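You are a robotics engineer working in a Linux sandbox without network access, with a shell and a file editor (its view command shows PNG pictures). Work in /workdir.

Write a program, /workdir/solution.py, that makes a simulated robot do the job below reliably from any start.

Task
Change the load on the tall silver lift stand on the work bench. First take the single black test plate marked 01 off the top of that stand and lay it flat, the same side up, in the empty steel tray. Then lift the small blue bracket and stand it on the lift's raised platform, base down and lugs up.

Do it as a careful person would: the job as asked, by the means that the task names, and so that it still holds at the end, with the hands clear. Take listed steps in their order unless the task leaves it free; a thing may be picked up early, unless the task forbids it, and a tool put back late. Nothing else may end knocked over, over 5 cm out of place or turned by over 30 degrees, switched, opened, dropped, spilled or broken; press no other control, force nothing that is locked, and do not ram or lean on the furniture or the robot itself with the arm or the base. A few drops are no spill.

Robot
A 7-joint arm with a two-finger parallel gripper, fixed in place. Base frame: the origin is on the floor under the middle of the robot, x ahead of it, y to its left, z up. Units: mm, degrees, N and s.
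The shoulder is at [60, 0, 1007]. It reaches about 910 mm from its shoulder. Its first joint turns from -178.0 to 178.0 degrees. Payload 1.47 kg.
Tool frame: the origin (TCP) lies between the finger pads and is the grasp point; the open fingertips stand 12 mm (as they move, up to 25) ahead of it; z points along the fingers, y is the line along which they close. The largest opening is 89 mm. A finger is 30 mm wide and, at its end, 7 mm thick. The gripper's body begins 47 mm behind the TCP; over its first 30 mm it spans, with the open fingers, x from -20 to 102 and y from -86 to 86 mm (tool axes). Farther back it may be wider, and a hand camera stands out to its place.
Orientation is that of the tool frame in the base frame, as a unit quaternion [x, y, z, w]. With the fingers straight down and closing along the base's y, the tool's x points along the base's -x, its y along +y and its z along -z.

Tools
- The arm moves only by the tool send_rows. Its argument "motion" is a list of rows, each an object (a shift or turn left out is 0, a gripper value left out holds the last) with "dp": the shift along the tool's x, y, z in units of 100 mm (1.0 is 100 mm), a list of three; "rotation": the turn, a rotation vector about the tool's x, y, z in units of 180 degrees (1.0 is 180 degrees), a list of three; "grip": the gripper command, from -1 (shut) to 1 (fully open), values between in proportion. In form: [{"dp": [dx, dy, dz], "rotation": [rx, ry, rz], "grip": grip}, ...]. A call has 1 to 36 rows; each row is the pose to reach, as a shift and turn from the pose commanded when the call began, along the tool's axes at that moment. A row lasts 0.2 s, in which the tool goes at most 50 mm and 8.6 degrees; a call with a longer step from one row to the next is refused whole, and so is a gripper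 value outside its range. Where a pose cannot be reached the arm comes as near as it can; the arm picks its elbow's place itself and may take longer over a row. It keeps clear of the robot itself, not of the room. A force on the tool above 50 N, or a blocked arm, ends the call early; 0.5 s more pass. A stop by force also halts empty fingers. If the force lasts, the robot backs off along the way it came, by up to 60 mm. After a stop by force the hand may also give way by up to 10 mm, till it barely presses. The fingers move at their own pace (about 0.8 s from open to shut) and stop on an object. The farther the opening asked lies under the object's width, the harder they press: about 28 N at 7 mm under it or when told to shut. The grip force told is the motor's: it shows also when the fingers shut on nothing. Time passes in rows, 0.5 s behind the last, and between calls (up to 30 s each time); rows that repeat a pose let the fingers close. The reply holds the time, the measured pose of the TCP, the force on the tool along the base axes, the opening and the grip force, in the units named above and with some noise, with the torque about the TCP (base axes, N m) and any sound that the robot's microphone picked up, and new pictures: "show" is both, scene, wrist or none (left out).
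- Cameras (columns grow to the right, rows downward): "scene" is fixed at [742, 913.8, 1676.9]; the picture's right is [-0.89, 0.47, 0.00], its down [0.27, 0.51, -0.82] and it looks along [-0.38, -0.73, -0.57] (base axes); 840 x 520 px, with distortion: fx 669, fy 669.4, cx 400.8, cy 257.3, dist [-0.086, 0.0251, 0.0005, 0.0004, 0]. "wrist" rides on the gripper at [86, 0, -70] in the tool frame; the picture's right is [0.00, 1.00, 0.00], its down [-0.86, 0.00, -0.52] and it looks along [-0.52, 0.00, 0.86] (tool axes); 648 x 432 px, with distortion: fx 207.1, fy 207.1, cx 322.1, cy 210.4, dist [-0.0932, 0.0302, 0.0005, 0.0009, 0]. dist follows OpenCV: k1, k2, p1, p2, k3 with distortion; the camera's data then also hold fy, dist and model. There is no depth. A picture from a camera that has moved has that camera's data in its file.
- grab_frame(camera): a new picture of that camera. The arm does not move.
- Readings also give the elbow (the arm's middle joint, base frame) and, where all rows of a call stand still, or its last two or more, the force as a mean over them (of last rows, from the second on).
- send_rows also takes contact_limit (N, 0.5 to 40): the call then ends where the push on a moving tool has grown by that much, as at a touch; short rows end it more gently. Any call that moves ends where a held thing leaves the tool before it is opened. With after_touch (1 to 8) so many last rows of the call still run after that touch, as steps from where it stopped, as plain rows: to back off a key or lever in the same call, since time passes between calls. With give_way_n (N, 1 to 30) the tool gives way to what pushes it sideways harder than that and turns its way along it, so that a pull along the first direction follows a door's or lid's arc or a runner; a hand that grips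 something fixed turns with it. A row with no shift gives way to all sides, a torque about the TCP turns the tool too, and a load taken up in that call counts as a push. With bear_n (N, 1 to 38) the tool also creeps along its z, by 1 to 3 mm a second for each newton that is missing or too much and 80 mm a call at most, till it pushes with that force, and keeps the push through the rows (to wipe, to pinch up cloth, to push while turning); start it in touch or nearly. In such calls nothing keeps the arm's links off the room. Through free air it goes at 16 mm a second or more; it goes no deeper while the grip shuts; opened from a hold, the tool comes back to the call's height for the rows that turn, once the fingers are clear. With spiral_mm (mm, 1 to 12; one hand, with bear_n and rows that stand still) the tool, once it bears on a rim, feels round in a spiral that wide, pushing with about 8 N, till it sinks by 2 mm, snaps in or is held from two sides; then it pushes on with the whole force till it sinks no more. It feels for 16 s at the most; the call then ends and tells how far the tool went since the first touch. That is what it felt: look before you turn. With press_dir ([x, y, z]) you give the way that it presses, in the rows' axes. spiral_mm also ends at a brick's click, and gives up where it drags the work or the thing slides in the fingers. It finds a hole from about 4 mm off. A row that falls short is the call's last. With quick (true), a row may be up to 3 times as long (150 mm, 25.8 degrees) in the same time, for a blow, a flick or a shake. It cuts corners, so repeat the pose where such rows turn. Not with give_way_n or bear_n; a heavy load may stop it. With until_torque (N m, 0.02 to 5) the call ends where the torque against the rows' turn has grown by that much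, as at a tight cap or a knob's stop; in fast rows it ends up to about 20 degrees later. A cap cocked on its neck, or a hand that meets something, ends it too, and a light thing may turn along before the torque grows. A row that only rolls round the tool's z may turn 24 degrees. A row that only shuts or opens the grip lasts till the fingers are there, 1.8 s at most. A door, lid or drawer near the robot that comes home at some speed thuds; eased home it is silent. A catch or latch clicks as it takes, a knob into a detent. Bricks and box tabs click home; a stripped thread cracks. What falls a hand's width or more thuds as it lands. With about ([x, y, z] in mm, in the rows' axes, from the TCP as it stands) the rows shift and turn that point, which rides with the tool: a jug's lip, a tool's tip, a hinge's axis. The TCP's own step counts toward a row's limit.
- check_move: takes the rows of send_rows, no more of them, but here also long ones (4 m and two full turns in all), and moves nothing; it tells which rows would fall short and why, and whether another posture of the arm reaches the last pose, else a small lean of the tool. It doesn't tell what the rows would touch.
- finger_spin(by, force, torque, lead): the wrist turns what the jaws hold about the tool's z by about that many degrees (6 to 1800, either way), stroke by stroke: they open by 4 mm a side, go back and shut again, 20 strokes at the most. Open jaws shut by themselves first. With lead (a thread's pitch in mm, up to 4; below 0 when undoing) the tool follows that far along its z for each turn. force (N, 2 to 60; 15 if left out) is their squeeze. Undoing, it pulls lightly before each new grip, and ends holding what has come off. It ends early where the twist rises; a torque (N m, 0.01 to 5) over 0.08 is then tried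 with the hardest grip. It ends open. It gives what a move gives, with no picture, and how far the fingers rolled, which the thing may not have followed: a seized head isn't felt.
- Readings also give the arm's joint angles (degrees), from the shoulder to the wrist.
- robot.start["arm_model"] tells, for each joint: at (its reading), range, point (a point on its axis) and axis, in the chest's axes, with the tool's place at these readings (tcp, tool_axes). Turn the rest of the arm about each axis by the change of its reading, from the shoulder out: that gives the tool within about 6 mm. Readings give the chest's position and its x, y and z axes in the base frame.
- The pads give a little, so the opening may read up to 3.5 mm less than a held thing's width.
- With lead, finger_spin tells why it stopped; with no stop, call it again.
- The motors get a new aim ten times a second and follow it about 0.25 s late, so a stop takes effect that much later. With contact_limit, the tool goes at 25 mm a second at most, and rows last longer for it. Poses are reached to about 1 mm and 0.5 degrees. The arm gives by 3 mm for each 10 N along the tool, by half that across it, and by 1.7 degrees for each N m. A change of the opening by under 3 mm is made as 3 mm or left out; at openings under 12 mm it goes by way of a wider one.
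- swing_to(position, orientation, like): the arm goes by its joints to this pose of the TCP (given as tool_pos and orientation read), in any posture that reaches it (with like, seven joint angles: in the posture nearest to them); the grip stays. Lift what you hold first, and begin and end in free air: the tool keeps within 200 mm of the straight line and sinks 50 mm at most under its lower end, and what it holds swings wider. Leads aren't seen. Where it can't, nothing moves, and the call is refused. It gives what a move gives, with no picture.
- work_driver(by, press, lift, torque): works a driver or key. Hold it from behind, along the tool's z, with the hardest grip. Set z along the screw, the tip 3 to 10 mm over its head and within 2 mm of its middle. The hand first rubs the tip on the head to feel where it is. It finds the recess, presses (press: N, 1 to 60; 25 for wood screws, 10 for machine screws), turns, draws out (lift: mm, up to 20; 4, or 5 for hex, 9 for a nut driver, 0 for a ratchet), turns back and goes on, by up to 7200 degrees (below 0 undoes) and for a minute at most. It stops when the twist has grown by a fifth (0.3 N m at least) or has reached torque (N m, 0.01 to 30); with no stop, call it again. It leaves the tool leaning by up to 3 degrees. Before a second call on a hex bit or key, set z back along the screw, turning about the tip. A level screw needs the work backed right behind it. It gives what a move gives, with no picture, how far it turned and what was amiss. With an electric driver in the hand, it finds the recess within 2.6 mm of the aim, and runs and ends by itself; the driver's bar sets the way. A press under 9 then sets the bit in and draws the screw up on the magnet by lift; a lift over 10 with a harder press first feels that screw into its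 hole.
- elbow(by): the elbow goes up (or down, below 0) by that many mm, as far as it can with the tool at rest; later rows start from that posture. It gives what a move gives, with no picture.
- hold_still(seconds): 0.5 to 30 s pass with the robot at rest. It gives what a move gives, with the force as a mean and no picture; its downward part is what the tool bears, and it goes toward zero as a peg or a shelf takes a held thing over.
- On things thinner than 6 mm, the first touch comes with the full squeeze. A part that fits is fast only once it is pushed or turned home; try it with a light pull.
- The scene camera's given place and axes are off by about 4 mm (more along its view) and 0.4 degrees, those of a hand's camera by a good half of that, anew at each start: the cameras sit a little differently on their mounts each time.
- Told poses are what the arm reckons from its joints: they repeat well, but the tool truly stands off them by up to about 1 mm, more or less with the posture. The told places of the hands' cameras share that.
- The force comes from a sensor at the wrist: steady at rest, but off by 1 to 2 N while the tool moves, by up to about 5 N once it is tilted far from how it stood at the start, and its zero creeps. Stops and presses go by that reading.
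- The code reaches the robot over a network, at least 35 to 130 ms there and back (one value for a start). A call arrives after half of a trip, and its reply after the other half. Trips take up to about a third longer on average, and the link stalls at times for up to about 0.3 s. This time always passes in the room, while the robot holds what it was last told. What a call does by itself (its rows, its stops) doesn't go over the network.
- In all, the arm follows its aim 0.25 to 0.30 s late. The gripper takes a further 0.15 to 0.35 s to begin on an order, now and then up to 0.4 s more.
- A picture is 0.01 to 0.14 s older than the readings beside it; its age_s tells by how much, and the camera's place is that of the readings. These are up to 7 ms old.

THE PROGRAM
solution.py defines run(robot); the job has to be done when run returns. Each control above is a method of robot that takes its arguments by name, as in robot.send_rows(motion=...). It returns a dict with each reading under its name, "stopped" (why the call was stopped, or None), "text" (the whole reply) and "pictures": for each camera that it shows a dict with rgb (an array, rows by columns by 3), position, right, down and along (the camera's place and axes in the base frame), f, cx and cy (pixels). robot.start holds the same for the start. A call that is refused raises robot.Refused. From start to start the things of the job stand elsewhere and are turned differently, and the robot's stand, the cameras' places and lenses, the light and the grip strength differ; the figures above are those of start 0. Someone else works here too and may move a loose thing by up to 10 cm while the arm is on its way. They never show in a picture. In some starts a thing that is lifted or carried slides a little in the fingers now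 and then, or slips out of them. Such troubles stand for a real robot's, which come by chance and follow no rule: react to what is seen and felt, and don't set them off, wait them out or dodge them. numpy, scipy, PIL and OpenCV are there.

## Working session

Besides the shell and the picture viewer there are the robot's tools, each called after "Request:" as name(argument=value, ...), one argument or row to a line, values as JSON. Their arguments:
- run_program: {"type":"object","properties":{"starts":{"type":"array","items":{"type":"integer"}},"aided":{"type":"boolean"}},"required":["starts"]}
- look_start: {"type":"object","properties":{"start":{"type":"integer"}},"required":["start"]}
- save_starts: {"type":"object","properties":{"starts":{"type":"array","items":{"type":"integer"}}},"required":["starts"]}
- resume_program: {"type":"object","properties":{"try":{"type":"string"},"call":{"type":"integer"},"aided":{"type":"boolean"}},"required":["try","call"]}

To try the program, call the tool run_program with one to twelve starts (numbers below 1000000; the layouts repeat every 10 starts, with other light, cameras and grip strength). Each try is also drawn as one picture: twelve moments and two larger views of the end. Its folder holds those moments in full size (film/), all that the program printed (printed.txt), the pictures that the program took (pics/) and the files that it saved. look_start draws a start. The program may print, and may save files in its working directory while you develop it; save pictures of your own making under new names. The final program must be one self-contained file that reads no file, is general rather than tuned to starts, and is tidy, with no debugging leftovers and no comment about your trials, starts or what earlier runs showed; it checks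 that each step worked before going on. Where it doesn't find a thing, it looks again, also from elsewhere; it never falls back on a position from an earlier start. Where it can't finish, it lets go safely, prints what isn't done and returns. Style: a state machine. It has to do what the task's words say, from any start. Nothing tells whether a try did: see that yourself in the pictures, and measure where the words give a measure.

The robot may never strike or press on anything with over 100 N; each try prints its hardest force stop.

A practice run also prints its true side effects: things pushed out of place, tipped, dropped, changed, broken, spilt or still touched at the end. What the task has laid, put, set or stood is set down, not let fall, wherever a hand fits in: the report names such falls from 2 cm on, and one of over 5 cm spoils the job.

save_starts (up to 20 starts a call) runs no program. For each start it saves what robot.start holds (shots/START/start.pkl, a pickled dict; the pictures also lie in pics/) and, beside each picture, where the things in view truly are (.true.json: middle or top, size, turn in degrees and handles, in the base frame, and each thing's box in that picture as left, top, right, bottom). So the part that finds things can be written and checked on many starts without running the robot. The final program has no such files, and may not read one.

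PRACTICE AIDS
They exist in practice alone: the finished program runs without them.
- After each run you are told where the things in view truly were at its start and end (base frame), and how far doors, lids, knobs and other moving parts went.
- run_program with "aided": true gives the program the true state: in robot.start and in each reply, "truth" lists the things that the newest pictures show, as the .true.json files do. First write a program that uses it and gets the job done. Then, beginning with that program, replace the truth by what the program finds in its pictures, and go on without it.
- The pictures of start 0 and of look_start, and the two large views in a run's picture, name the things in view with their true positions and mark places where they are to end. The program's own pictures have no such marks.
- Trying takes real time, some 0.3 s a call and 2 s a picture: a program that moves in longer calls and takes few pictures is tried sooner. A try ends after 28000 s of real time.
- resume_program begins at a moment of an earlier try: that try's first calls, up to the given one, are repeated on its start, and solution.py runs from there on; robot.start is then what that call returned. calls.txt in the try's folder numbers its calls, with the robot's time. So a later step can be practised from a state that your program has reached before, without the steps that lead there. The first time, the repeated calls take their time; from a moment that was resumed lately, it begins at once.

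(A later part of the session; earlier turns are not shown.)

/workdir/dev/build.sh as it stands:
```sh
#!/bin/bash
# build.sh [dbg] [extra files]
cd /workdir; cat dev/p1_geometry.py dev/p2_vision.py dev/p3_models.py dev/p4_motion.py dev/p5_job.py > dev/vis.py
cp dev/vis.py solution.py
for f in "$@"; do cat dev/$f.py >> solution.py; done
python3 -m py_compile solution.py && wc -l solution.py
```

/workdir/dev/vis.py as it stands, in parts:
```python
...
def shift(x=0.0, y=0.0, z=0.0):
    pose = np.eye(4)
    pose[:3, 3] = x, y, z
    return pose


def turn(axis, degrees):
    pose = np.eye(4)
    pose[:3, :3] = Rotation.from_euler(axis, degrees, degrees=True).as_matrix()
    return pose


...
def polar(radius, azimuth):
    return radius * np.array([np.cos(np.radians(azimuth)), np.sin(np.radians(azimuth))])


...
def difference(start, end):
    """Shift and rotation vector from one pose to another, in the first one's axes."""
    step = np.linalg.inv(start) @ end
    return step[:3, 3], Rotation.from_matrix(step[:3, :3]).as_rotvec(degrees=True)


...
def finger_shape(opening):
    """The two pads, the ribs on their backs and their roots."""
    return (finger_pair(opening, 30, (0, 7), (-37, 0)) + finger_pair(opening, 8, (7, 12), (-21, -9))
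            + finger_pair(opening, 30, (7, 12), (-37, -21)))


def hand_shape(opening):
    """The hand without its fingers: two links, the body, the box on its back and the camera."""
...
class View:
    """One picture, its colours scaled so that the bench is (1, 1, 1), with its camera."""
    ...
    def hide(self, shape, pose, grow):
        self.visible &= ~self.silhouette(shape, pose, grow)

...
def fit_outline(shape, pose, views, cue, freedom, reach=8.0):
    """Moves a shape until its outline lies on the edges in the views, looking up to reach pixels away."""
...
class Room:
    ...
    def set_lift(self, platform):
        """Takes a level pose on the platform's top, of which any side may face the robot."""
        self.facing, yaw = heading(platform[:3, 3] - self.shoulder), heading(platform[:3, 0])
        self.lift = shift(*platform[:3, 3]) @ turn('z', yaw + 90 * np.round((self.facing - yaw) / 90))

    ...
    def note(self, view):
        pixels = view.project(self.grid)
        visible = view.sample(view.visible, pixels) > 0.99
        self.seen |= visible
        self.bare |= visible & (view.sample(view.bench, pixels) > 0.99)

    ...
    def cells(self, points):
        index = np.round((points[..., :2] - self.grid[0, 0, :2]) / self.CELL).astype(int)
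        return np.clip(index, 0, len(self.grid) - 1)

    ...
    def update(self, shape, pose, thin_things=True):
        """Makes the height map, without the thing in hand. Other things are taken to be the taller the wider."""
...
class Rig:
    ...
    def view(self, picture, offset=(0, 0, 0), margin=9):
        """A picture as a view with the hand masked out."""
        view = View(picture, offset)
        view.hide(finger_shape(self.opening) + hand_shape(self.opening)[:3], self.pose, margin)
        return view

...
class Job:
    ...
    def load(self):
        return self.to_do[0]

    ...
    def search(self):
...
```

```bash
cd /workdir && head -85 runs/047_start134/calls.txt | tail -50 | cut -c1-150; python3 - <<'EOF'
import json,glob
for f in sorted(glob.glob('/workdir/runs/047_start134/pics/*wrist.json'))[:22]:
    c=json.load(open(f)); print(f[-14:], c['position'], c['along'])
EOF
cat dev/strip.py; cat dev/x_resume.py | head -40; cat dev/mkresume.py | head -40
```

```text
36 63.3 s send_rows
37 63.3 s grab_frame
38 68.3 s check_move
39 69.5 s send_rows
40 70.8 s swing_to
41 72.2 s swing_to
42 72.2 s check_move
43 73.8 s send_rows
44 75.4 s send_rows
45 75.5 s grab_frame
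46 75.8 s check_move
47 77.1 s send_rows
48 78.9 s send_rows
49 79.0 s grab_frame
50 79.3 s check_move
51 81.2 s send_rows
52 81.3 s grab_frame
53 82.5 s check_move
54 84.3 s send_rows
55 84.4 s grab_frame
56 84.7 s check_move
57 87.8 s send_rows
58 87.9 s grab_frame
59 91.6 s check_move
60 93.0 s send_rows
61 94.5 s swing_to
62 96.0 s swing_to
63 97.5 s swing_to
64 97.6 s check_move
65 99.2 s send_rows
66 100.8 s send_rows
67 101.6 s send_rows
68 101.6 s grab_frame
69 102.5 s send_rows
70 104.5 s send_rows
71 109.1 s send_rows
72 110.5 s send_rows
73 113.7 s send_rows
74 113.7 s grab_frame
75 114.2 s check_move
76 117.2 s send_rows
77 117.5 s check_move
78 121.1 s send_rows
79 123.1 s send_rows
80 123.2 s grab_frame
81 123.5 s check_move
82 123.6 s check_move
83 123.7 s check_move
84 123.8 s check_move
85 125.2 s send_rows
000_wrist.json [228.2, 63.5, 1411.8] [0.5184, -0.0008, -0.8551]
004_wrist.json [363.1, 228.6, 1478.0] [0.1107, 0.1058, -0.9882]
007_wrist.json [226.1, 343.4, 1478.4] [0.0815, 0.1319, -0.9879]
012_wrist.json [488.5, 403.1, 1372.3] [0.1109, 0.1069, -0.9881]
015_wrist.json [574.3, 493.4, 1362.3] [0.103, 0.1138, -0.9882]
028_wrist.json [422.9, 461.6, 1062.4] [0.1252, 0.0851, -0.9885]
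038_wrist.json [423.9, 462.1, 1097.2] [0.1064, 0.0673, -0.9921]
043_wrist.json [547.6, -15.0, 1126.4] [0.0673, 0.0015, -0.9977]
046_wrist.json [668.4, -17.5, 1097.5] [-0.5175, 0.0098, -0.8557]
056_wrist.json [587.4, -13.4, 1104.7] [0.1575, 0.0192, -0.9873]
061_wrist.json [560.4, -14.5, 1109.5] [0.0635, -0.0026, -0.998]
064_wrist.json [682.9, -17.9, 1079.2] [-0.5185, 0.0103, -0.8551]
068_wrist.json [534.6, 8.4, 1099.0] [-0.2742, -0.0008, -0.9617]
071_wrist.json [529.1, 103.7, 1076.5] [-0.2484, -0.4552, -0.8551]
083_wrist.json [474.9, 7.4, 1104.6] [-0.2437, -0.0107, -0.9698]
091_wrist.json [473.2, 6.1, 1104.2] [-0.2367, -0.0092, -0.9716]
098_wrist.json [466.5, 157.3, 1109.7] [0.0446, 0.0544, -0.9975]
107_wrist.json [575.5, 209.0, 1079.4] [-0.4806, -0.1936, -0.8553]
111_wrist.json [388.7, 191.0, 1478.3] [0.1208, 0.0888, -0.9887]
114_wrist.json [264.5, 320.1, 1477.1] [0.1023, 0.1178, -0.9878]
118_wrist.json [381.6, 70.7, 1204.0] [-0.2676, -0.0586, -0.9617]
121_wrist.json [229.6, -12.7, 1200.7] [0.236, 0.2175, -0.9471]
import sys, glob, cv2, numpy as np
run, out, a, b = sys.argv[1], sys.argv[2], int(sys.argv[3]), int(sys.argv[4])
files = sorted(glob.glob(f'/workdir/runs/{run}/pics/*_wrist.png'))[a:b]
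ims = []
for f in files:
    im = cv2.resize(cv2.imread(f), None, fx=0.62, fy=0.62, interpolation=cv2.INTER_AREA)
    cv2.putText(im, f.split('/')[-1][:3], (3, 18), 0, 0.6, (0, 0, 255), 2); ims.append(im)
while len(ims) % 4: ims.append(np.zeros_like(ims[0]))
cv2.imwrite(out, np.vstack([np.hstack(ims[i:i + 4]) for i in range(0, len(ims), 4)]))


# resumes with what the earlier try knew
def run(robot):
    import glob
    d = _pk.load(open(sorted(glob.glob(RESUME_FROM + '/v_*.pkl'))[-1], 'rb'))
    start0 = _pk.load(open(f'/workdir/shots/{RESUME_LAYOUT}/start.pkl', 'rb'))
    first = robot.start
    robot.start = {**start0, **first, 'pictures': {**start0['pictures'], 'wrist': robot.grab_frame(camera='wrist')['pictures']['wrist']}}
    job = LAST['job'] = Job(_Spy(robot))
    job.room.set_lift(d['lift']); job.room.tray = d['tray']; job.plate.handled = True; job.plate.pose = d['plate']
    job.survey = lambda: State.SEARCH
    try: job.run()
    finally: print('\n' * 60, 'END', {k.name: v for k, v in job.tries.items() if v}, 'todo', [l.name for l in job.to_do], ' ' * 3000)
import sys, glob, pickle, subprocess, numpy as np
run, L = sys.argv[1], sys.argv[2]
d = pickle.load(open(sorted(glob.glob(f'/workdir/runs/{run}/v_*.pkl'))[int(sys.argv[3]) if len(sys.argv) > 3 else -1], 'rb')); st = pickle.load(open(f'/workdir/shots/{L}/start.pkl', 'rb'))
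subprocess.run(['/workdir/dev/build.sh', 'dbg'])
open('/workdir/solution.py', 'a').write(f'''

def run(robot):
    first = robot.send_rows(motion=[{{}}], show='both')
    start = {{'arm_model': {st['arm_model']!r}, **robot.start, **first}}
    spy = _Spy(robot); spy.start = start
    job = LAST['job'] = Job(spy)
    job.room.set_lift(np.array({d['lift'].tolist()})); job.room.tray = np.array({d['tray'].tolist()}); job.plate.handled = True; job.plate.pose = np.array({d['plate'].tolist()})
    job.bracket.leads = []
    job.survey = lambda: State.SEARCH
    try: job.run()
    finally: print('\\n' * 60, 'END', {{k.name: v for k, v in job.tries.items() if v}}, 'todo', [l.name for l in job.to_do], ' ' * 3000)
''')
```

View /workdir/runs/047_start134/film.png

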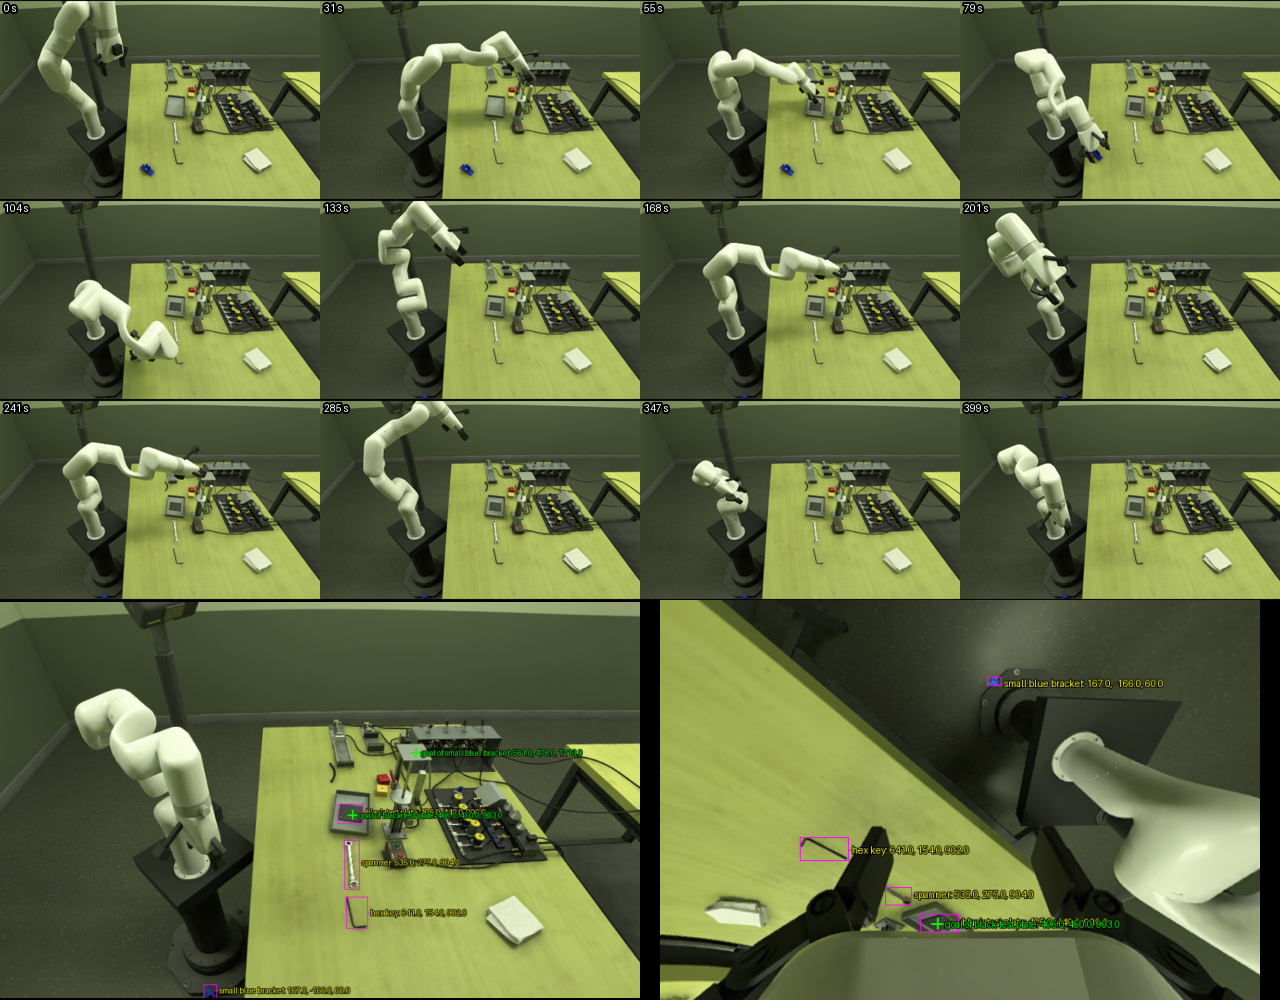

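```bash
cd /workdir && python3 dev/strip.py 047_start134 /tmp/st134.png 7 19; sed -n 60,80p runs/047_start134/calls.txt
```

```text
60 93.0 s send_rows
61 94.5 s swing_to
62 96.0 s swing_to
63 97.5 s swing_to
64 97.6 s check_move
65 99.2 s send_rows
66 100.8 s send_rows
67 101.6 s send_rows
68 101.6 s grab_frame
69 102.5 s send_rows
70 104.5 s send_rows
71 109.1 s send_rows
72 110.5 s send_rows
73 113.7 s send_rows
74 113.7 s grab_frame
75 114.2 s check_move
76 117.2 s send_rows
77 117.5 s check_move
78 121.1 s send_rows
79 123.1 s send_rows
80 123.2 s grab_frame
```

View /tmp/st134.png

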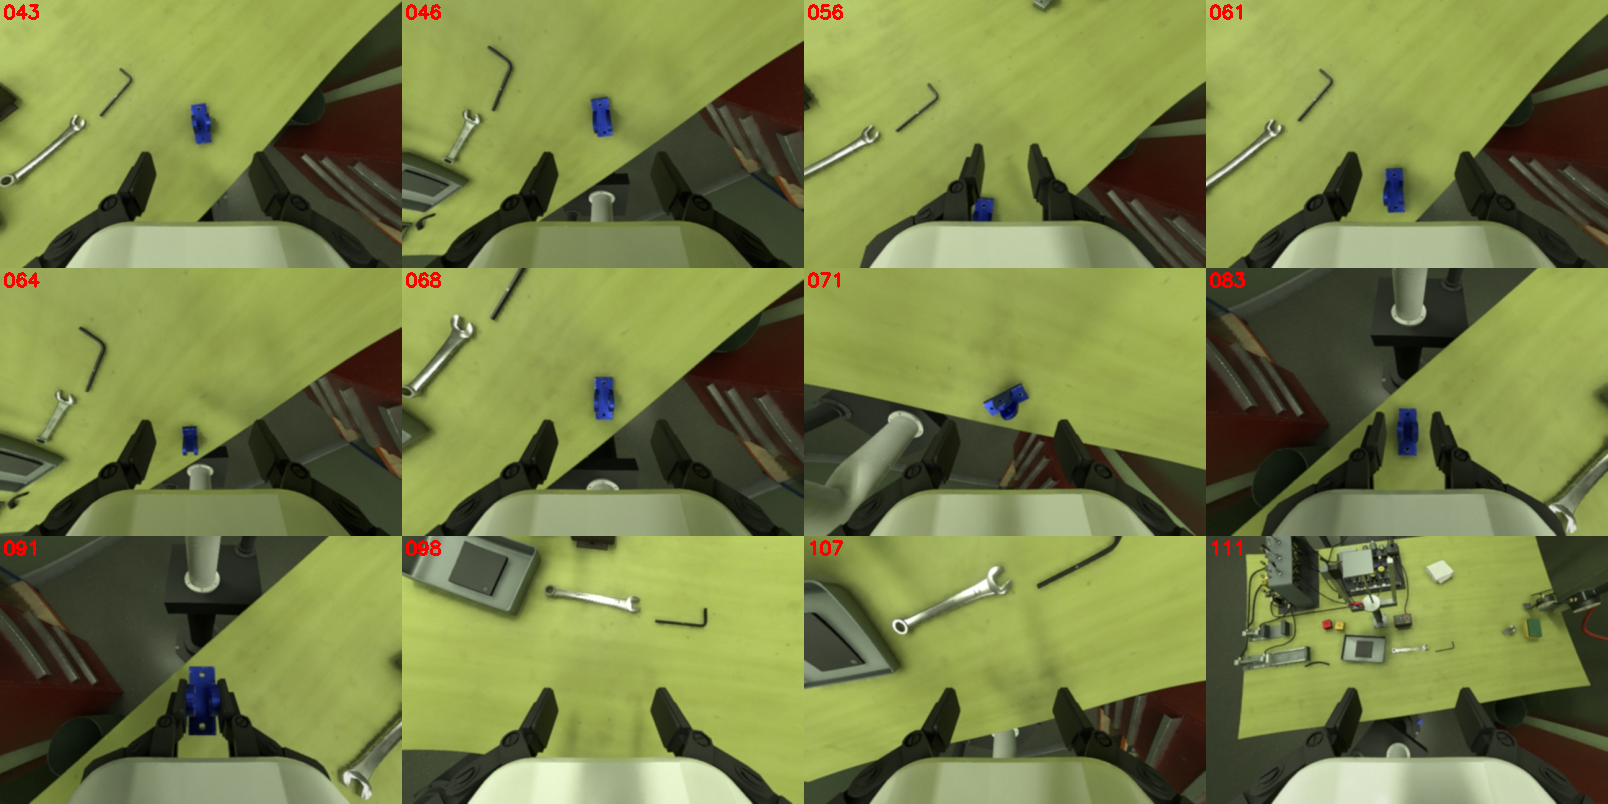

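```bash
cd /workdir && cat > /tmp/m4.py <<'EOF'
import sys, re, glob, pickle, numpy as np
sys.path.insert(0,'dev')
import vis
for L in range(10):
    s=pickle.load(open(f'shots/{L}/start.pkl','rb'))
    class R: start=s
    job=vis.Job(R); room=job.room
    d=sorted(glob.glob(f'runs/036_start9{L}/v_*.pkl'))
    for f in d[:2]:
        v=pickle.load(open(f,'rb')); view=vis.View(v['pic']); view.hide(vis.finger_shape(v['opening'])+vis.hand_shape(v['opening'])[:3], v['tool'], 9); room.note(view)
    v=pickle.load(open(d[3],'rb')); room.set_lift(v['lift']); room.tray=v['tray']; room.update(vis.PLATE_SHAPE, v['plate'])
    def inl(p): c,r=room.cells(np.array(p,float)); return int(room.inland[r,c])
    b=v['truth']['small blue bracket']['centre']
    print(L,'bracket',inl(b),'tray',inl(room.tray[:3,3]),'gate',inl(room.lift[:3,3]-125*room.lift[:3,0]),'lift',inl(room.lift[:3,3]),'bracket-lift',int(np.linalg.norm(np.array(b[:2])-room.lift[:2,3])))
print()
for d in sorted(glob.glob('runs/0[0-3]*_start*')):
    try: t=open(d+'/printed.txt').read()
    except: continue
    if 'FORCED' in t: continue
    lines=t.split('\n')
    for i,l in enumerate(lines):
        m=re.match(r'(PICK|CARRY|LOWER): the (.*) left the fingers',l)
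        if not m: continue
        ps=[re.search(r' p=(\[.*?\])',x) for x in lines[:i]]; ps=[eval(p.group(1)) for p in ps if p]
        nxt=[x for x in lines[i:] if x.startswith('<< inspect') and 'TRUE' in x]
        if len(ps)<2 or not nxt: continue
        tr=re.search(r'TRUE (\[.*?\])',nxt[0]); 
        if not tr: continue
        tr=np.array(eval(tr.group(1))); a,b=np.array(ps[-2]),np.array(ps[-1])
        print(d[5:], m.group(1), m.group(2)[-7:], 'move', a.round().astype(int), '->', b.round().astype(int), 'lies', tr.round().astype(int), 'off stop', int(np.linalg.norm((tr-b)[:2])))
EOF
python3 /tmp/m4.py
```

```text
0 bracket 272 tray 267 gate 447 lift 491 bracket-lift 432
1 bracket 203 tray 210 gate 428 lift 510 bracket-lift 357
2 bracket 248 tray 314 gate 432 lift 512 bracket-lift 372
3 bracket 299 tray 353 gate 432 lift 524 bracket-lift 312
4 bracket 269 tray 411 gate 429 lift 508 bracket-lift 495
5 bracket 310 tray 324 gate 441 lift 524 bracket-lift 403
6 bracket 198 tray 227 gate 423 lift 512 bracket-lift 350
7 bracket 196 tray 250 gate 413 lift 529 bracket-lift 530
8 bracket 193 tray 188 gate 437 lift 493 bracket-lift 369
9 bracket 155 tray 318 gate 420 lift 514 bracket-lift 426

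011_start2 PICK t plate move [ 524  440 1223] -> [ 524  440 1252] lies [ 527  444 1216] off stop 4
011_start2 PICK t plate move [ 527  443 1252] -> [ 469  382 1260] lies [463 391 902] off stop 10
011_start2 PICK t plate move [461 389 922] -> [460 388 986] lies [464 389 902] off stop 4
011_start2 PICK t plate move [142 511 916] -> [141 510 947] lies [147 509 902] off stop 6
011_start2 PICK t plate move [324 314 920] -> [323 313 968] lies [325 313 906] off stop 1
011_start2 PICK t plate move [324 313 920] -> [324 313 973] lies [323 313 906] off stop 0
011_start7 PICK t plate move [ 490  476 1222] -> [ 490  477 1252] lies [ 491  479 1216] off stop 2
011_start7 PICK t plate move [ 490  477 1223] -> [ 491  477 1252] lies [ 490  479 1215] off stop 1
013_start1 PICK bracket move [362  90 932] -> [363  89 994] lies [356  87 919] off stop 7
013_start12 PICK t plate move [ 523  441 1222] -> [ 523  442 1253] lies [ 530  446 1216] off stop 7
013_start12 PICK t plate move [ 526  444 1222] -> [ 528  444 1251] lies [ 531  447 1216] off stop 4
013_start12 CARRY t plate move [ 443  354 1265] -> [ 335  316 1007] lies [351 332 917] off stop 22
013_start13 PICK t plate move [ 489  476 1222] -> [ 488  476 1254] lies [ 492  481 1216] off stop 6
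014_start20 PICK bracket move [524  90 930] -> [524  90 986] lies [528  89 919] off stop 4
014_start27 CARRY bracket move [528 -94 998] -> [ 494   31 1073] lies [490 -42 919] off stop 73
014_start27 LOWER bracket move [183 421 963] -> [183 421 967] lies [187 426 919] off stop 6
024_start121 PICK t plate move [ 559  405 1254] -> [ 478  318 1264] lies [494 333 902] off stop 21
024_start121 PICK t plate move [493 334 922] -> [493 334 987] lies [494 332 902] off stop 2
028_start81 PICK t plate move [ 560  405 1254] -> [ 474  313 1265] lies [ 212 -158    2] off stop 539
029_start74 PICK t plate move [398 408 936] -> [404 413 968] lies [405 396 917] off stop 17
029_start74 CARRY bracket move [ 468  130 1224] -> [ 440  182 1320] lies [491 259 919] off stop 92
029_start74 PICK bracket move [486 254 931] -> [486 254 996] lies [474 256 919] off stop 11
033_start74 CARRY bracket move [ 484   13 1100] -> [ 464  128 1224] lies [467 151 919] off stop 23
033_start74 PICK bracket move [465 145 931] -> [465 144 995] lies [473 155 919] off stop 13
033_start74 PICK bracket move [472 149 931] -> [472 149 991] lies [472 154 919] off stop 5
034_start74 CARRY bracket move [ 484   12 1101] -> [ 465  129 1229] lies [485 150 919] off stop 28
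034_start74 CARRY bracket move [482 144 996] -> [ 477  239 1107] lies [487 197 919] off stop 42
034_start74 PICK bracket move [484 191 931] -> [482 191 983] lies [486 199 919] off stop 8
034_start74 PICK bracket move [482 193 932] -> [483 193 995] lies [483 196 919] off stop 3
036_start90 PICK t plate move [ 597  515 1253] -> [ 514  424 1264] lies [524 420 902] off stop 10
036_start90 PICK t plate move [452 199 917] -> [453 198 968] lies [452 198 902] off stop 0
036_start90 PICK t plate move [452 198 917] -> [452 198 980] lies [453 196 902] off stop 2
036_start91 PICK t plate move [ 561  405 1251] -> [ 474  313 1263] lies [497 356 907] off stop 48
036_start91 CARRY t plate move [496 354 989] -> [275 313 993] lies [352 326 915] off stop 78
036_start94 PICK bracket move [567 -15 931] -> [568 -14 997] lies [580 -13 919] off stop 12
036_start96 PICK t plate move [ 524  441 1253] -> [ 441  352 1264] lies [417 353 907] off stop 23
036_start96 CARRY t plate move [413 350 985] -> [200 376 984] lies [233 362 917] off stop 35
```

```bash
cd /workdir && cat > /tmp/m5.py <<'EOF'
import sys, re, glob, pickle, numpy as np, cv2
sys.path.insert(0,'dev')
import vis
ims=[]
for L in range(10):
    s=pickle.load(open(f'shots/{L}/start.pkl','rb'))
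    class R: start=s
    job=vis.Job(R); room=job.room
    d=sorted(glob.glob(f'runs/036_start9{L}/v_*.pkl'))
    for f in d[:int(sys.argv[1])]:
        v=pickle.load(open(f,'rb')); view=vis.View(v['pic']); view.hide(vis.finger_shape(v['opening'])+vis.hand_shape(v['opening'])[:3], v['tool'], 9); room.note(view)
    v=pickle.load(open(d[3],'rb')); room.set_lift(v['lift']); room.tray=v['tray']; room.update(vis.PLATE_SHAPE, v['plate'])
    im=np.zeros(room.seen.shape+(3,),np.uint8); im[room.seen]=60; im[room.inland>0]=(140,60,0); im[room.bare]=(80,200,200); im[room.heights>=45]=(0,0,200); im[room.heights>=120]=(200,0,200)
    b=v['truth']['small blue bracket']['centre']
    for p in (b, room.lift[:3,3], room.shoulder): cv2.circle(im, tuple(int(x) for x in room.cells(np.array(p,float))), 5, (255,255,255), -1)
    def inl(p): c,r=room.cells(np.array(p,float)); return int(room.inland[r,c])
    print(L,'bracket',inl(b),'tray',inl(room.tray[:3,3]),'gate',inl(room.lift[:3,3]-125*room.lift[:3,0]),'lift',inl(room.lift[:3,3]))
    ims.append(cv2.resize(im[::-1],(330,330),interpolation=cv2.INTER_AREA))
cv2.imwrite('/tmp/maps.png', np.vstack([np.hstack(ims[:5]),np.hstack(ims[5:])]))
EOF
python3 /tmp/m5.py 8
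```

```text
0 bracket 272 tray 267 gate 447 lift 512
1 bracket 203 tray 210 gate 428 lift 540
2 bracket 569 tray 538 gate 636 lift 512
3 bracket 300 tray 355 gate 432 lift 524
4 bracket 269 tray 411 gate 429 lift 510
5 bracket 665 tray 529 gate 650 lift 524
6 bracket 229 tray 249 gate 454 lift 526
7 bracket 375 tray 362 gate 517 lift 529
8 bracket 193 tray 188 gate 437 lift 517
9 bracket 470 tray 561 gate 638 lift 514
```

View /tmp/maps.png

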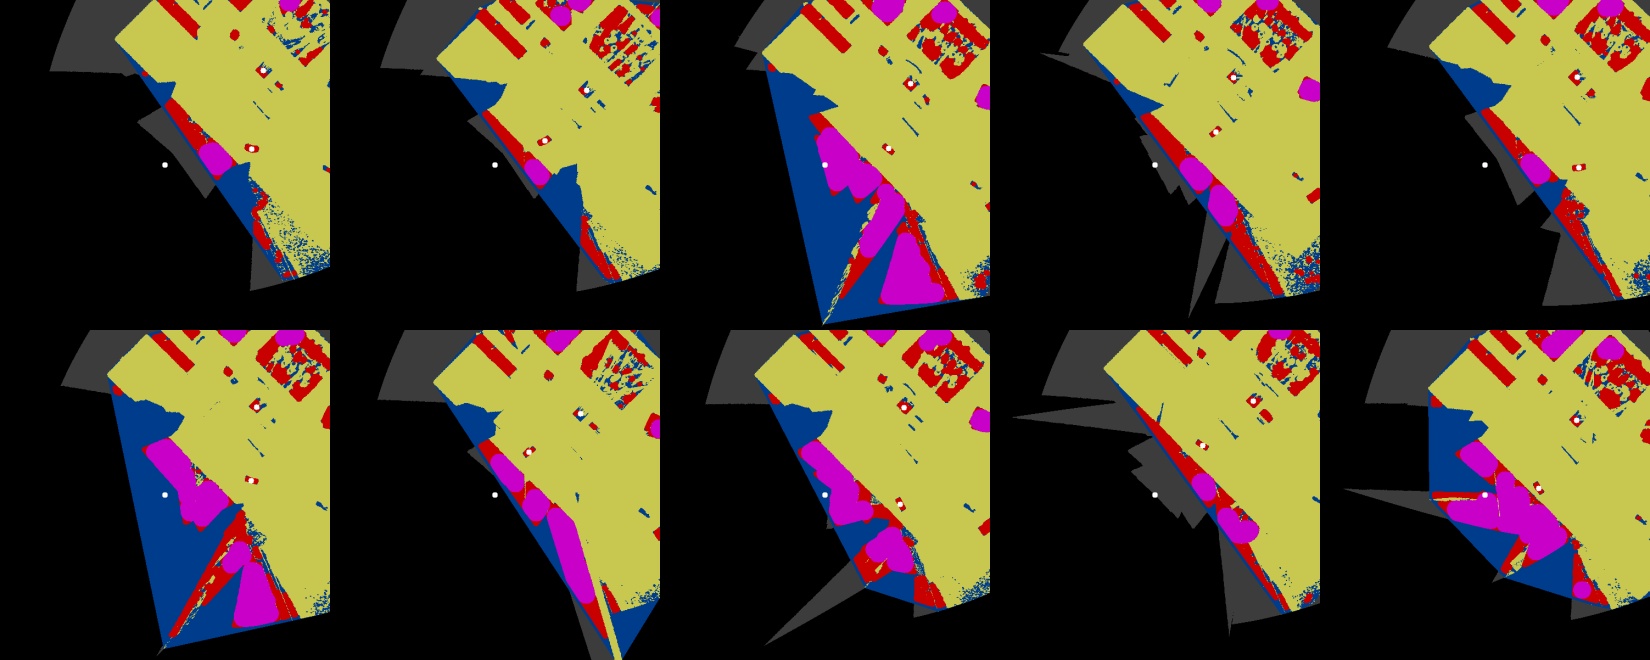

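```bash
cd /workdir && dev/build.sh dbg; python3 dev/strip.py 047_start139 /tmp/st139.png 2 10
```

```text
1729 solution.py
```

Request:
run_program(
  starts=[139],
  aided=true,
)

```text
start 139: the program ran to its end; ended at 156 s after 105 calls; force stops 0; side effects: none; picture: runs/048_start139/film.png
truly, at the start (base frame, mm): black test plate middle [561.0, 408.0, 1216.0], turned -43.0 degrees; parts tray top [312.0, 359.0, 903.0], turned -125.0 degrees; small blue bracket middle [354.0, 35.0, 919.0], turned -57.0 degrees; lift platen top top [561.0, 408.0, 1213.0], turned -45.0 degrees
truly, at the end (base frame, mm): black test plate middle [317.0, 351.0, 906.0], turned -35.0 degrees; parts tray top [316.0, 356.0, 903.0], turned -125.0 degrees; small blue bracket middle [562.0, 408.0, 1232.0], turned 45.0 degrees; lift platen top top [561.0, 408.0, 1213.0], turned -45.0 degrees; lift platen middle [561.0, 408.0, 1181.0], slid to 99.7 (shut 0.0, open 100.0)
truly, parts that move: lift platen slides from 0 (shut) to 100 (open) mm: 100 at the start, 99.7 to 100 on the way, 99.7 at the end; air start button slides from 0 (shut) to 3 (open) mm: -0 at the start, -0 to -0 on the way, -0 at the end; air vent button slides from 0 (shut) to 3 (open) mm: -0 at the start, -0 to -0 on the way, -0 at the end; lift lever turns from -25 (shut) to 25 (open) degrees: 25 at the start, 25 to 25 on the way, 25 at the end; pusher slides from 0 (shut) to 112 (open) mm: 0 at the start, 0 to 0 on the way, 0 at the end
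```

View /tmp/st139.png

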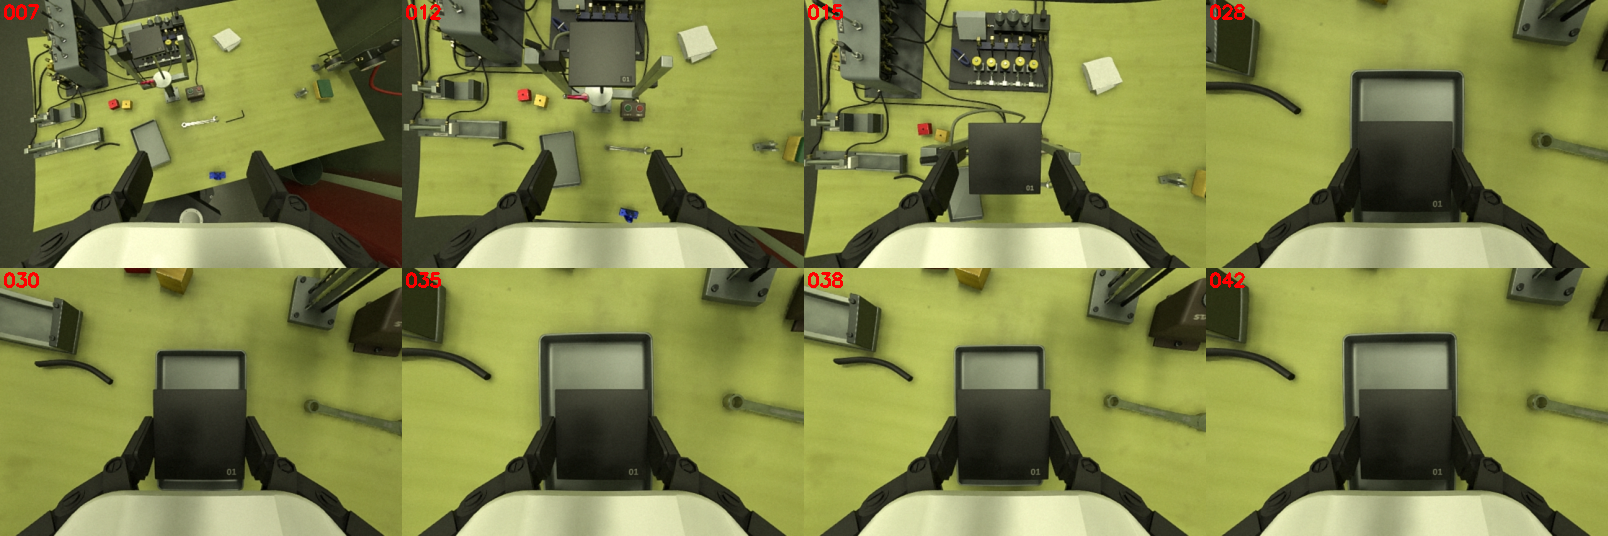

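```bash
cd /workdir && cp dev/final_v3.py solution.py; grep -v '^\s*$' runs/048_start139/printed.txt | cut -c1-175 | sed -n 1,110p
```

```text
>> survey
    send_ n=28 t=7.3 p=[280.8, 284.8, 1369.8] F=[0.3, 0.3, 0.1] w=88.7 g=0.0 J=[41, -34, 7, 95, 2, 79, 3] L=100.0 
    view 001 
    send_ n=7 t=10.0 p=[387.4, 147.4, 1369.5] F=[0.3, -0.1, -0.1] w=88.7 g=0.0 J=[36, -35, -8, 96, -2, 79, -3] L=100.0 
    view 002 
<< survey cpu 3.8 the test plate [ 561.2  408.7 1214.5] yaw 46.9 slope 0.0 TRUE [561.0, 408.0, 1216.0] -43.0 tilt 0 [1213.0, 1218.0]
   tray [311.8 361.  900. ] yaw 55.0 slope 0.0  TRUE [312.0, 359.0, 903.0] -125.0 tilt None None lift [ 561.2  408.7 1212. ] yaw 46.9 slope 0.0
>> pick
   PLAN pick az 47 tilt 30 width 80.0 at [-2.7  0.   6.3] cost 1.32 J [ 35.  -9.   0.  89.   6.  71. -13.]
    send_ n=9 t=20.3 p=[475.4, 315.9, 1262.2] F=[0.7, 0.1, 0.1] w=88.7 g=0.0 J=[42, -8, -6, 88, 5, 70, -12] L=100.0 
    send_ n=2 t=21.3 p=[475.4, 315.8, 1262.4] F=[0.6, 0.2, 0.0] w=86.0 g=0.1 J=[42, -8, -6, 88, 5, 70, -12] L=100.0 
    view 003 
      fit refit_load colour support 0.95 seen 1.00 moved [1.6 0. ]
<< refit_load cpu 0.1 the test plate [ 561.   407.  1214.5] yaw 46.8 slope 0.0 TRUE [561.0, 408.0, 1216.0] -43.0 tilt 0 [1213.0, 1218.0]
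    send_ n=8 t=23.8 p=[559.0, 404.7, 1253.1] F=[0.5, -0.1, 0.1] w=86.0 g=0.1 J=[41, 18, -5, 58, 7, 75, -10] L=100.0 
    view 004 
      fit refit_load colour support 1.00 seen 1.00 moved [0.5 0.3]
<< refit_load cpu 0.1 the test plate [ 561.2  407.  1214.9] yaw 47.2 slope 0.0 TRUE [561.0, 408.0, 1216.0] -43.0 tilt 0 [1213.0, 1218.0]
    send_ n=4 t=25.5 p=[558.4, 405.1, 1244.5] F=[0.5, 0.2, -0.1] w=86.0 g=0.1 J=[41, 17, -5, 61, 7, 72, -10] L=100.0 stopped in row 4: the force on the tool changed by
    send_ n=1 t=26.3 p=[559.5, 404.0, 1247.5] F=[0.4, 0.2, 0.1] w=86.0 g=0.1 J=[41, 17, -5, 60, 7, 73, -10] L=100.0 
    send_ n=5 t=27.9 p=[559.1, 405.3, 1240.6] F=[0.7, 0.3, 0.4] w=86.0 g=0.3 J=[41, 17, -5, 61, 7, 73, -11] L=100.0 
    send_ n=10 t=30.6 p=[559.3, 405.0, 1221.2] F=[0.5, 0.6, 0.4] w=86.0 g=0.1 J=[41, 15, -5, 68, 7, 68, -12] L=100.0 
    send_ n=2 t=32.0 p=[559.4, 404.9, 1221.0] F=[0.6, 0.1, 0.8] w=80.1 g=24.2 J=[41, 15, -5, 68, 7, 68, -12] L=100.0 
    send_ n=7 t=34.1 p=[559.3, 405.0, 1252.9] F=[0.5, 0.0, -0.6] w=80.1 g=24.1 J=[40, 18, -5, 57, 7, 75, -11] L=99.9 
    send_ n=8 t=36.3 p=[473.5, 314.0, 1264.1] F=[0.3, 0.3, -0.5] w=80.1 g=25.0 J=[40, -8, -5, 88, 5, 71, -12] L=99.9 
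<< pick cpu 4.4 the test plate [ 561.2  407.  1214.9] yaw 47.2 slope 0.0 TRUE [475.0, 316.0, 1259.0] -43.0 tilt 0 [1256.0, 1262.0]
>> carry
   PLAN place final True [310.4 358.7 924.5] az 55 tilt 30 cost 0.37 J [ 55. -30.  -0. 135.   0.  45.  -0.]
    send_ n=13 t=40.0 p=[310.9, 359.4, 988.7] F=[0.7, 0.3, -0.2] w=80.1 g=25.0 J=[48, -25, 7, 150, 7, 26, -6] L=99.9 
    send_ n=7 t=42.0 p=[310.1, 358.6, 954.7] F=[0.6, 0.2, -0.4] w=80.1 g=24.7 J=[48, -22, 8, 153, 7, 19, -5] L=99.9 
      fit measure_hold colour support 0.97 seen 0.71 moved [0.5 0.1]
      fit measure_hold colour support 0.97 seen 0.71 moved [10.5  0. ]
      fit measure_hold colour support 0.52 seen 0.76 moved [13.8 11.1]
    view 005 held [311.4 360.6 948.2] yaw 54.7 slope 0.2 change [[0.5, 0.0, -0.2], [0.0, -0.1, 0.0]] TRUE [312.0, 362.0, 950.0] -35.0 tilt 0 [947.0, 952.0]
      fit refit_tray yellow support 0.70 seen 0.45 moved [4.3 0.2]
   tray [311.8 361.  900. ] yaw 55.0 slope 0.0  TRUE [312.0, 359.0, 903.0] -125.0 tilt None None lift [ 561.2  407.  1212.4] yaw 47.2 slope 0.0
<< carry cpu 0.7 the test plate [ 561.2  407.  1214.9] yaw 47.2 slope 0.0 TRUE [312.0, 362.0, 950.0] -35.0 tilt 0 [947.0, 952.0]
>> find_tray
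    send_ n=3 t=43.8 p=[310.9, 358.2, 989.5] F=[0.3, 0.2, -0.7] w=80.1 g=25.1 J=[48, -26, 7, 150, 7, 26, -6] L=99.9 
      fit measure_hold colour support 1.00 seen 0.71 moved [0.5 0.1]
      fit measure_hold colour support 1.00 seen 0.71 moved [10.5  0.4]
      fit measure_hold colour support 0.54 seen 0.76 moved [14.6 11.6]
    view 006 held [312.4 360.5 982.7] yaw 55.3 slope 0.1 change [[-0.1, 0.0, -0.4], [-0.0, 0.1, -0.0]] TRUE [313.0, 361.0, 984.0] -35.0 tilt 0 [982.0, 987.0]
      fit refit_tray yellow support 0.76 seen 0.37 moved [3.5 0. ]
   tray [311.8 361.  900. ] yaw 55.0 slope 0.0  TRUE [312.0, 359.0, 903.0] -125.0 tilt None None lift [ 561.2  407.  1212.4] yaw 47.2 slope 0.0
      fit refit_tray yellow support 0.81 seen 0.62 moved [9.1 0.6]
   tray [314.7 352.4 900. ] yaw 54.5 slope 0.0  TRUE [312.0, 359.0, 903.0] -125.0 tilt None None lift [ 561.2  407.  1212.4] yaw 47.2 slope 0.0
<< find_tray cpu 0.4 the test plate [ 561.2  407.  1214.9] yaw 47.2 slope 0.0 TRUE [313.0, 361.0, 984.0] -35.0 tilt 0 [982.0, 987.0]
   tray [314.7 352.4 900. ] yaw 54.5 slope 0.0  TRUE [312.0, 359.0, 903.0] -125.0 tilt None None lift [ 561.2  407.  1212.4] yaw 47.2 slope 0.0
>> carry
   PLAN place final True [313.2 350.1 924.5] az 55 tilt 30 cost 0.25 J [ 54. -32.  -0. 136.   1.  46.  -1.]
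    send_ n=1 t=45.5 p=[313.3, 349.8, 989.8] F=[0.6, 0.0, -0.4] w=80.1 g=24.8 J=[48, -27, 6, 151, 8, 26, -6] L=99.9 
    send_ n=8 t=47.8 p=[312.7, 350.3, 954.3] F=[0.6, 0.5, -0.3] w=80.1 g=25.5 J=[48, -23, 7, 154, 8, 19, -7] L=99.9 
      fit measure_hold colour support 0.91 seen 0.71 moved [4.7 6.7]
      fit measure_hold colour support 0.94 seen 0.71 moved [11.   0.6]
      fit measure_hold colour support 0.57 seen 0.75 moved [14.9 11.5]
    view 007 held [313.9 352.2 952.2] yaw 54.8 slope 6.6 change [[-1.6, 0.0, 4.2], [-0.0, -6.7, -0.0]] TRUE [314.0, 354.0, 949.0] -35.0 tilt 0 [946.0, 952.0]
      fit refit_tray yellow support 0.76 seen 0.45 moved [4.9 0.7]
   tray [314.7 352.4 900. ] yaw 54.5 slope 0.0  TRUE [312.0, 359.0, 903.0] -125.0 tilt None None lift [ 561.2  407.  1212.4] yaw 47.2 slope 0.0
<< carry cpu 0.6 the test plate [ 561.2  407.  1214.9] yaw 47.2 slope 0.0 TRUE [314.0, 354.0, 949.0] -35.0 tilt 0 [946.0, 952.0]
>> find_tray
    send_ n=3 t=49.4 p=[313.4, 349.9, 989.7] F=[0.7, 0.3, -0.5] w=80.1 g=25.0 J=[47, -27, 7, 150, 7, 27, -6] L=99.9 
      fit measure_hold colour support 0.91 seen 0.72 moved [2.9 4.2]
      fit measure_hold colour support 0.99 seen 0.72 moved [7.6 5. ]
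      fit measure_hold colour support 0.52 seen 0.76 moved [11.9  6.7]
    view 008 held [314.9 352.2 984.7] yaw 54.2 slope 2.0 change [[0.6, -0.0, -2.8], [0.0, 4.2, 0.0]] TRUE [315.0, 353.0, 984.0] -36.0 tilt 0 [982.0, 987.0]
      fit refit_tray yellow support 0.73 seen 0.38 moved [5.4 0.7]
   tray [314.7 352.4 900. ] yaw 54.5 slope 0.0  TRUE [312.0, 359.0, 903.0] -125.0 tilt None None lift [ 561.2  407.  1212.4] yaw 47.2 slope 0.0
      fit refit_tray yellow support 0.81 seen 0.62 moved [0.1 0.1]
   tray [314.7 352.5 900. ] yaw 54.3 slope 0.0  TRUE [312.0, 359.0, 903.0] -125.0 tilt None None lift [ 561.2  407.  1212.4] yaw 47.2 slope 0.0
<< find_tray cpu 0.4 the test plate [ 561.2  407.  1214.9] yaw 47.2 slope 0.0 TRUE [315.0, 353.0, 984.0] -36.0 tilt 0 [981.0, 987.0]
   tray [314.7 352.5 900. ] yaw 54.3 slope 0.0  TRUE [312.0, 359.0, 903.0] -125.0 tilt None None lift [ 561.2  407.  1212.4] yaw 47.2 slope 0.0
>> carry
   PLAN place final True [313.3 350.4 924.2] az 54 tilt 28 cost 0.23 J [ 54. -30.  -0. 133.   0.  49.  -1.]
    send_ n=1 t=51.1 p=[313.3, 350.0, 989.3] F=[0.4, 0.2, -0.4] w=80.1 g=25.0 J=[47, -26, 7, 149, 7, 29, -5] L=99.9 
    send_ n=8 t=53.4 p=[313.8, 350.9, 953.5] F=[0.8, 0.0, -0.5] w=80.1 g=24.9 J=[47, -22, 7, 152, 7, 23, -6] L=99.9 
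      fit measure_hold colour support 0.96 seen 0.71 moved [2.1 3.5]
      fit measure_hold colour support 0.97 seen 0.71 moved [8.9 3.1]
      fit measure_hold colour support 0.55 seen 0.76 moved [12.9  9. ]
    view 009 held [315.1 352.9 950.5] yaw 54.8 slope 3.3 change [[-0.6, 0.0, 1.9], [-0.0, -3.5, -0.0]] TRUE [315.0, 354.0, 948.0] -35.0 tilt 3 [944.0, 953.0]
      fit refit_tray yellow support 0.73 seen 0.49 moved [4.9 0.9]
   tray [314.7 352.5 900. ] yaw 54.3 slope 0.0  TRUE [312.0, 359.0, 903.0] -125.0 tilt None None lift [ 561.2  407.  1212.4] yaw 47.2 slope 0.0
    send_ n=1 t=54.6 p=[312.9, 350.0, 953.8] F=[0.6, 0.2, -0.4] w=80.1 g=24.6 J=[47, -21, 8, 149, 7, 28, -5] L=99.9 
<< carry cpu 0.6 the test plate [ 561.2  407.  1214.9] yaw 47.2 slope 0.0 TRUE [314.0, 353.0, 948.0] -36.0 tilt 6 [941.0, 955.0]
>> lower
    send_ n=8 t=56.9 p=[314.1, 351.2, 932.7] F=[0.5, 0.2, -0.4] w=80.1 g=25.4 J=[47, -18, 8, 151, 7, 24, -5] L=99.9 
    send_ n=17 t=60.1 p=[313.5, 350.6, 923.7] F=[0.3, -0.1, 0.4] w=80.1 g=24.6 J=[46, -17, 8, 151, 6, 22, -5] L=99.9 stopped in row 13: the force on the tool changed b
    send_ n=1 t=60.9 p=[313.4, 350.6, 926.2] F=[0.4, 0.0, -0.3] w=80.1 g=25.2 J=[46, -18, 9, 152, 6, 22, -4] L=99.9 
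    send_ n=11 t=62.7 p=[313.9, 350.8, 923.6] F=[0.6, 0.0, 0.3] w=80.1 g=24.4 J=[46, -17, 8, 151, 6, 22, -6] L=99.9 stopped in row 6: the force on the tool changed by
    send_ n=2 t=64.0 p=[314.0, 350.8, 923.6] F=[0.4, 0.1, 0.1] w=86.0 g=0.2 J=[46, -17, 8, 151, 6, 22, -6] L=99.9 
<< lower cpu 0.0 the test plate [314.7 352.5 905.5] yaw 54.3 slope 0.0 TRUE [317.0, 351.0, 906.0] -35.0 tilt 0 [904.0, 909.0]
>> check
    send_ n=13 t=67.4 p=[313.5, 350.7, 988.7] F=[0.7, 0.4, 0.2] w=86.0 g=0.0 J=[46, -24, 8, 145, 6, 34, -5] L=99.9 
    view 010 
      fit check colour support 1.00 seen 1.00 moved [2.7 0.9]
      fit refit_tray yellow support 0.67 seen 0.86 moved [2.4 0.6]
   tray [314.7 352.5 900. ] yaw 54.3 slope 0.0  TRUE [316.0, 356.0, 903.0] -125.0 tilt None None lift [ 561.2  407.  1212.4] yaw 47.2 slope 0.0
<< check cpu 0.3 the test plate [316.7 350.7 905.5] yaw 55.2 slope 0.0 TRUE [317.0, 351.0, 906.0] -35.0 tilt 0 [904.0, 909.0]
CHECK: the plate is not seen face up in the tray
>> inspect
    send_ n=3 t=69.4 p=[289.5, 313.8, 1008.3] F=[0.5, 0.2, 0.0] w=86.0 g=0.0 J=[48, -41, 6, 160, 9, 26, -6] L=99.9 
    send_ n=2 t=71.0 p=[289.6, 314.1, 1008.6] F=[0.6, 0.3, 0.1] w=88.7 g=0.0 J=[48, -41, 6, 160, 9, 26, -6] L=99.9 
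    view 011 
    send_ n=7 t=73.5 p=[329.4, 369.7, 1015.3] F=[0.2, 0.6, -0.4] w=88.7 g=0.0 J=[44, -4, 10, 113, 1, 71, 0] L=99.9 
    view 012 
      fit refit_tray yellow support 0.97 seen 1.00 moved [2.9 0.8]
   tray [315.4 355.4 900. ] yaw 55.2 slope 0.0  TRUE [316.0, 356.0, 903.0] -125.0 tilt None None lift [ 561.2  407.  1212.4] yaw 47.2 slope 0.0
      fit <genexpr> colour support 1.00 seen 1.00 moved [0.1 0. ]
      fit <genexpr> colour support 1.00 seen 1.00 moved [0. 0.]
<< inspect cpu 1.4 the test plate [316.6 350.5 905.5] yaw 55.3 slope 0.0 TRUE [317.0, 351.0, 906.0] -35.0 tilt 0 [904.0, 909.0]
```

```bash
cd /workdir && cat > /tmp/m6.py <<'EOF'
import sys, glob, pickle, numpy as np
sys.path.insert(0,'dev')
import vis as V
np.set_printoptions(precision=1, suppress=True)
rng=np.random.default_rng(0); rows=[]
for f in sorted(glob.glob('runs/048_*/v_*.pkl')+glob.glob('runs/03[0-6]_*/v_*.pkl')+glob.glob('runs/02[89]_*/v_*.pkl')):
    v=pickle.load(open(f,'rb'))
    if v['held']!='the test plate' or v['state'][-1:]!=['carry'] or 'parts tray' not in v['truth']: continue
    t=v['truth']['parts tray']; c=t.get('centre',t.get('top')); T=V.shift(c[0],c[1],900)@V.turn('z',t['yaw'])
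    if np.linalg.norm(v['tool'][:2,3]-T[:2,3])>45: continue
    view=V.View(v['pic'], np.median(v['offsets'],axis=0) if v['offsets'] else (0,0,0)); view.hide(V.finger_shape(v['opening'])+V.hand_shape(v['opening'])[:3], v['tool'], 3); view.hide(V.PLATE_SHAPE, v['held_pose'], 5)
    out=[]
    for a in (0,90,180,270):
        fit=V.fit_outline(V.TRAY_SHAPE, T@V.shift(*V.polar(7,a+20)), [view], 'yellow', V.SLIDING, 12); e=V.difference(T,fit.pose)[0]
        out.append((fit.support, abs(e[0]), abs(e[1])))
    rows+=[(f,*o) for o in out]
a=np.array([r[1:] for r in rows]); print(len(a))
for lo,hi in ((0,.5),(.5,.6),(.6,.7),(.7,.78),(.78,.9),(.9,1.01)):
    m=(a[:,0]>=lo)&(a[:,0]<hi)
    if m.any(): print(lo,hi,m.sum(),'along mean/max',a[m,1].mean().round(1),a[m,1].max().round(1),'across',a[m,2].mean().round(1),a[m,2].max().round(1))
EOF
python3 /tmp/m6.py
```

```text
120
0 0.5 3 along mean/max 3.6 5.4 across 0.8 2.3
0.5 0.6 8 along mean/max 0.5 0.9 across 3.0 10.4
0.6 0.7 2 along mean/max 0.2 0.2 across 0.9 0.9
0.7 0.78 16 along mean/max 1.2 1.7 across 1.4 1.7
0.9 1.01 91 along mean/max 0.5 1.2 across 0.9 1.9
```

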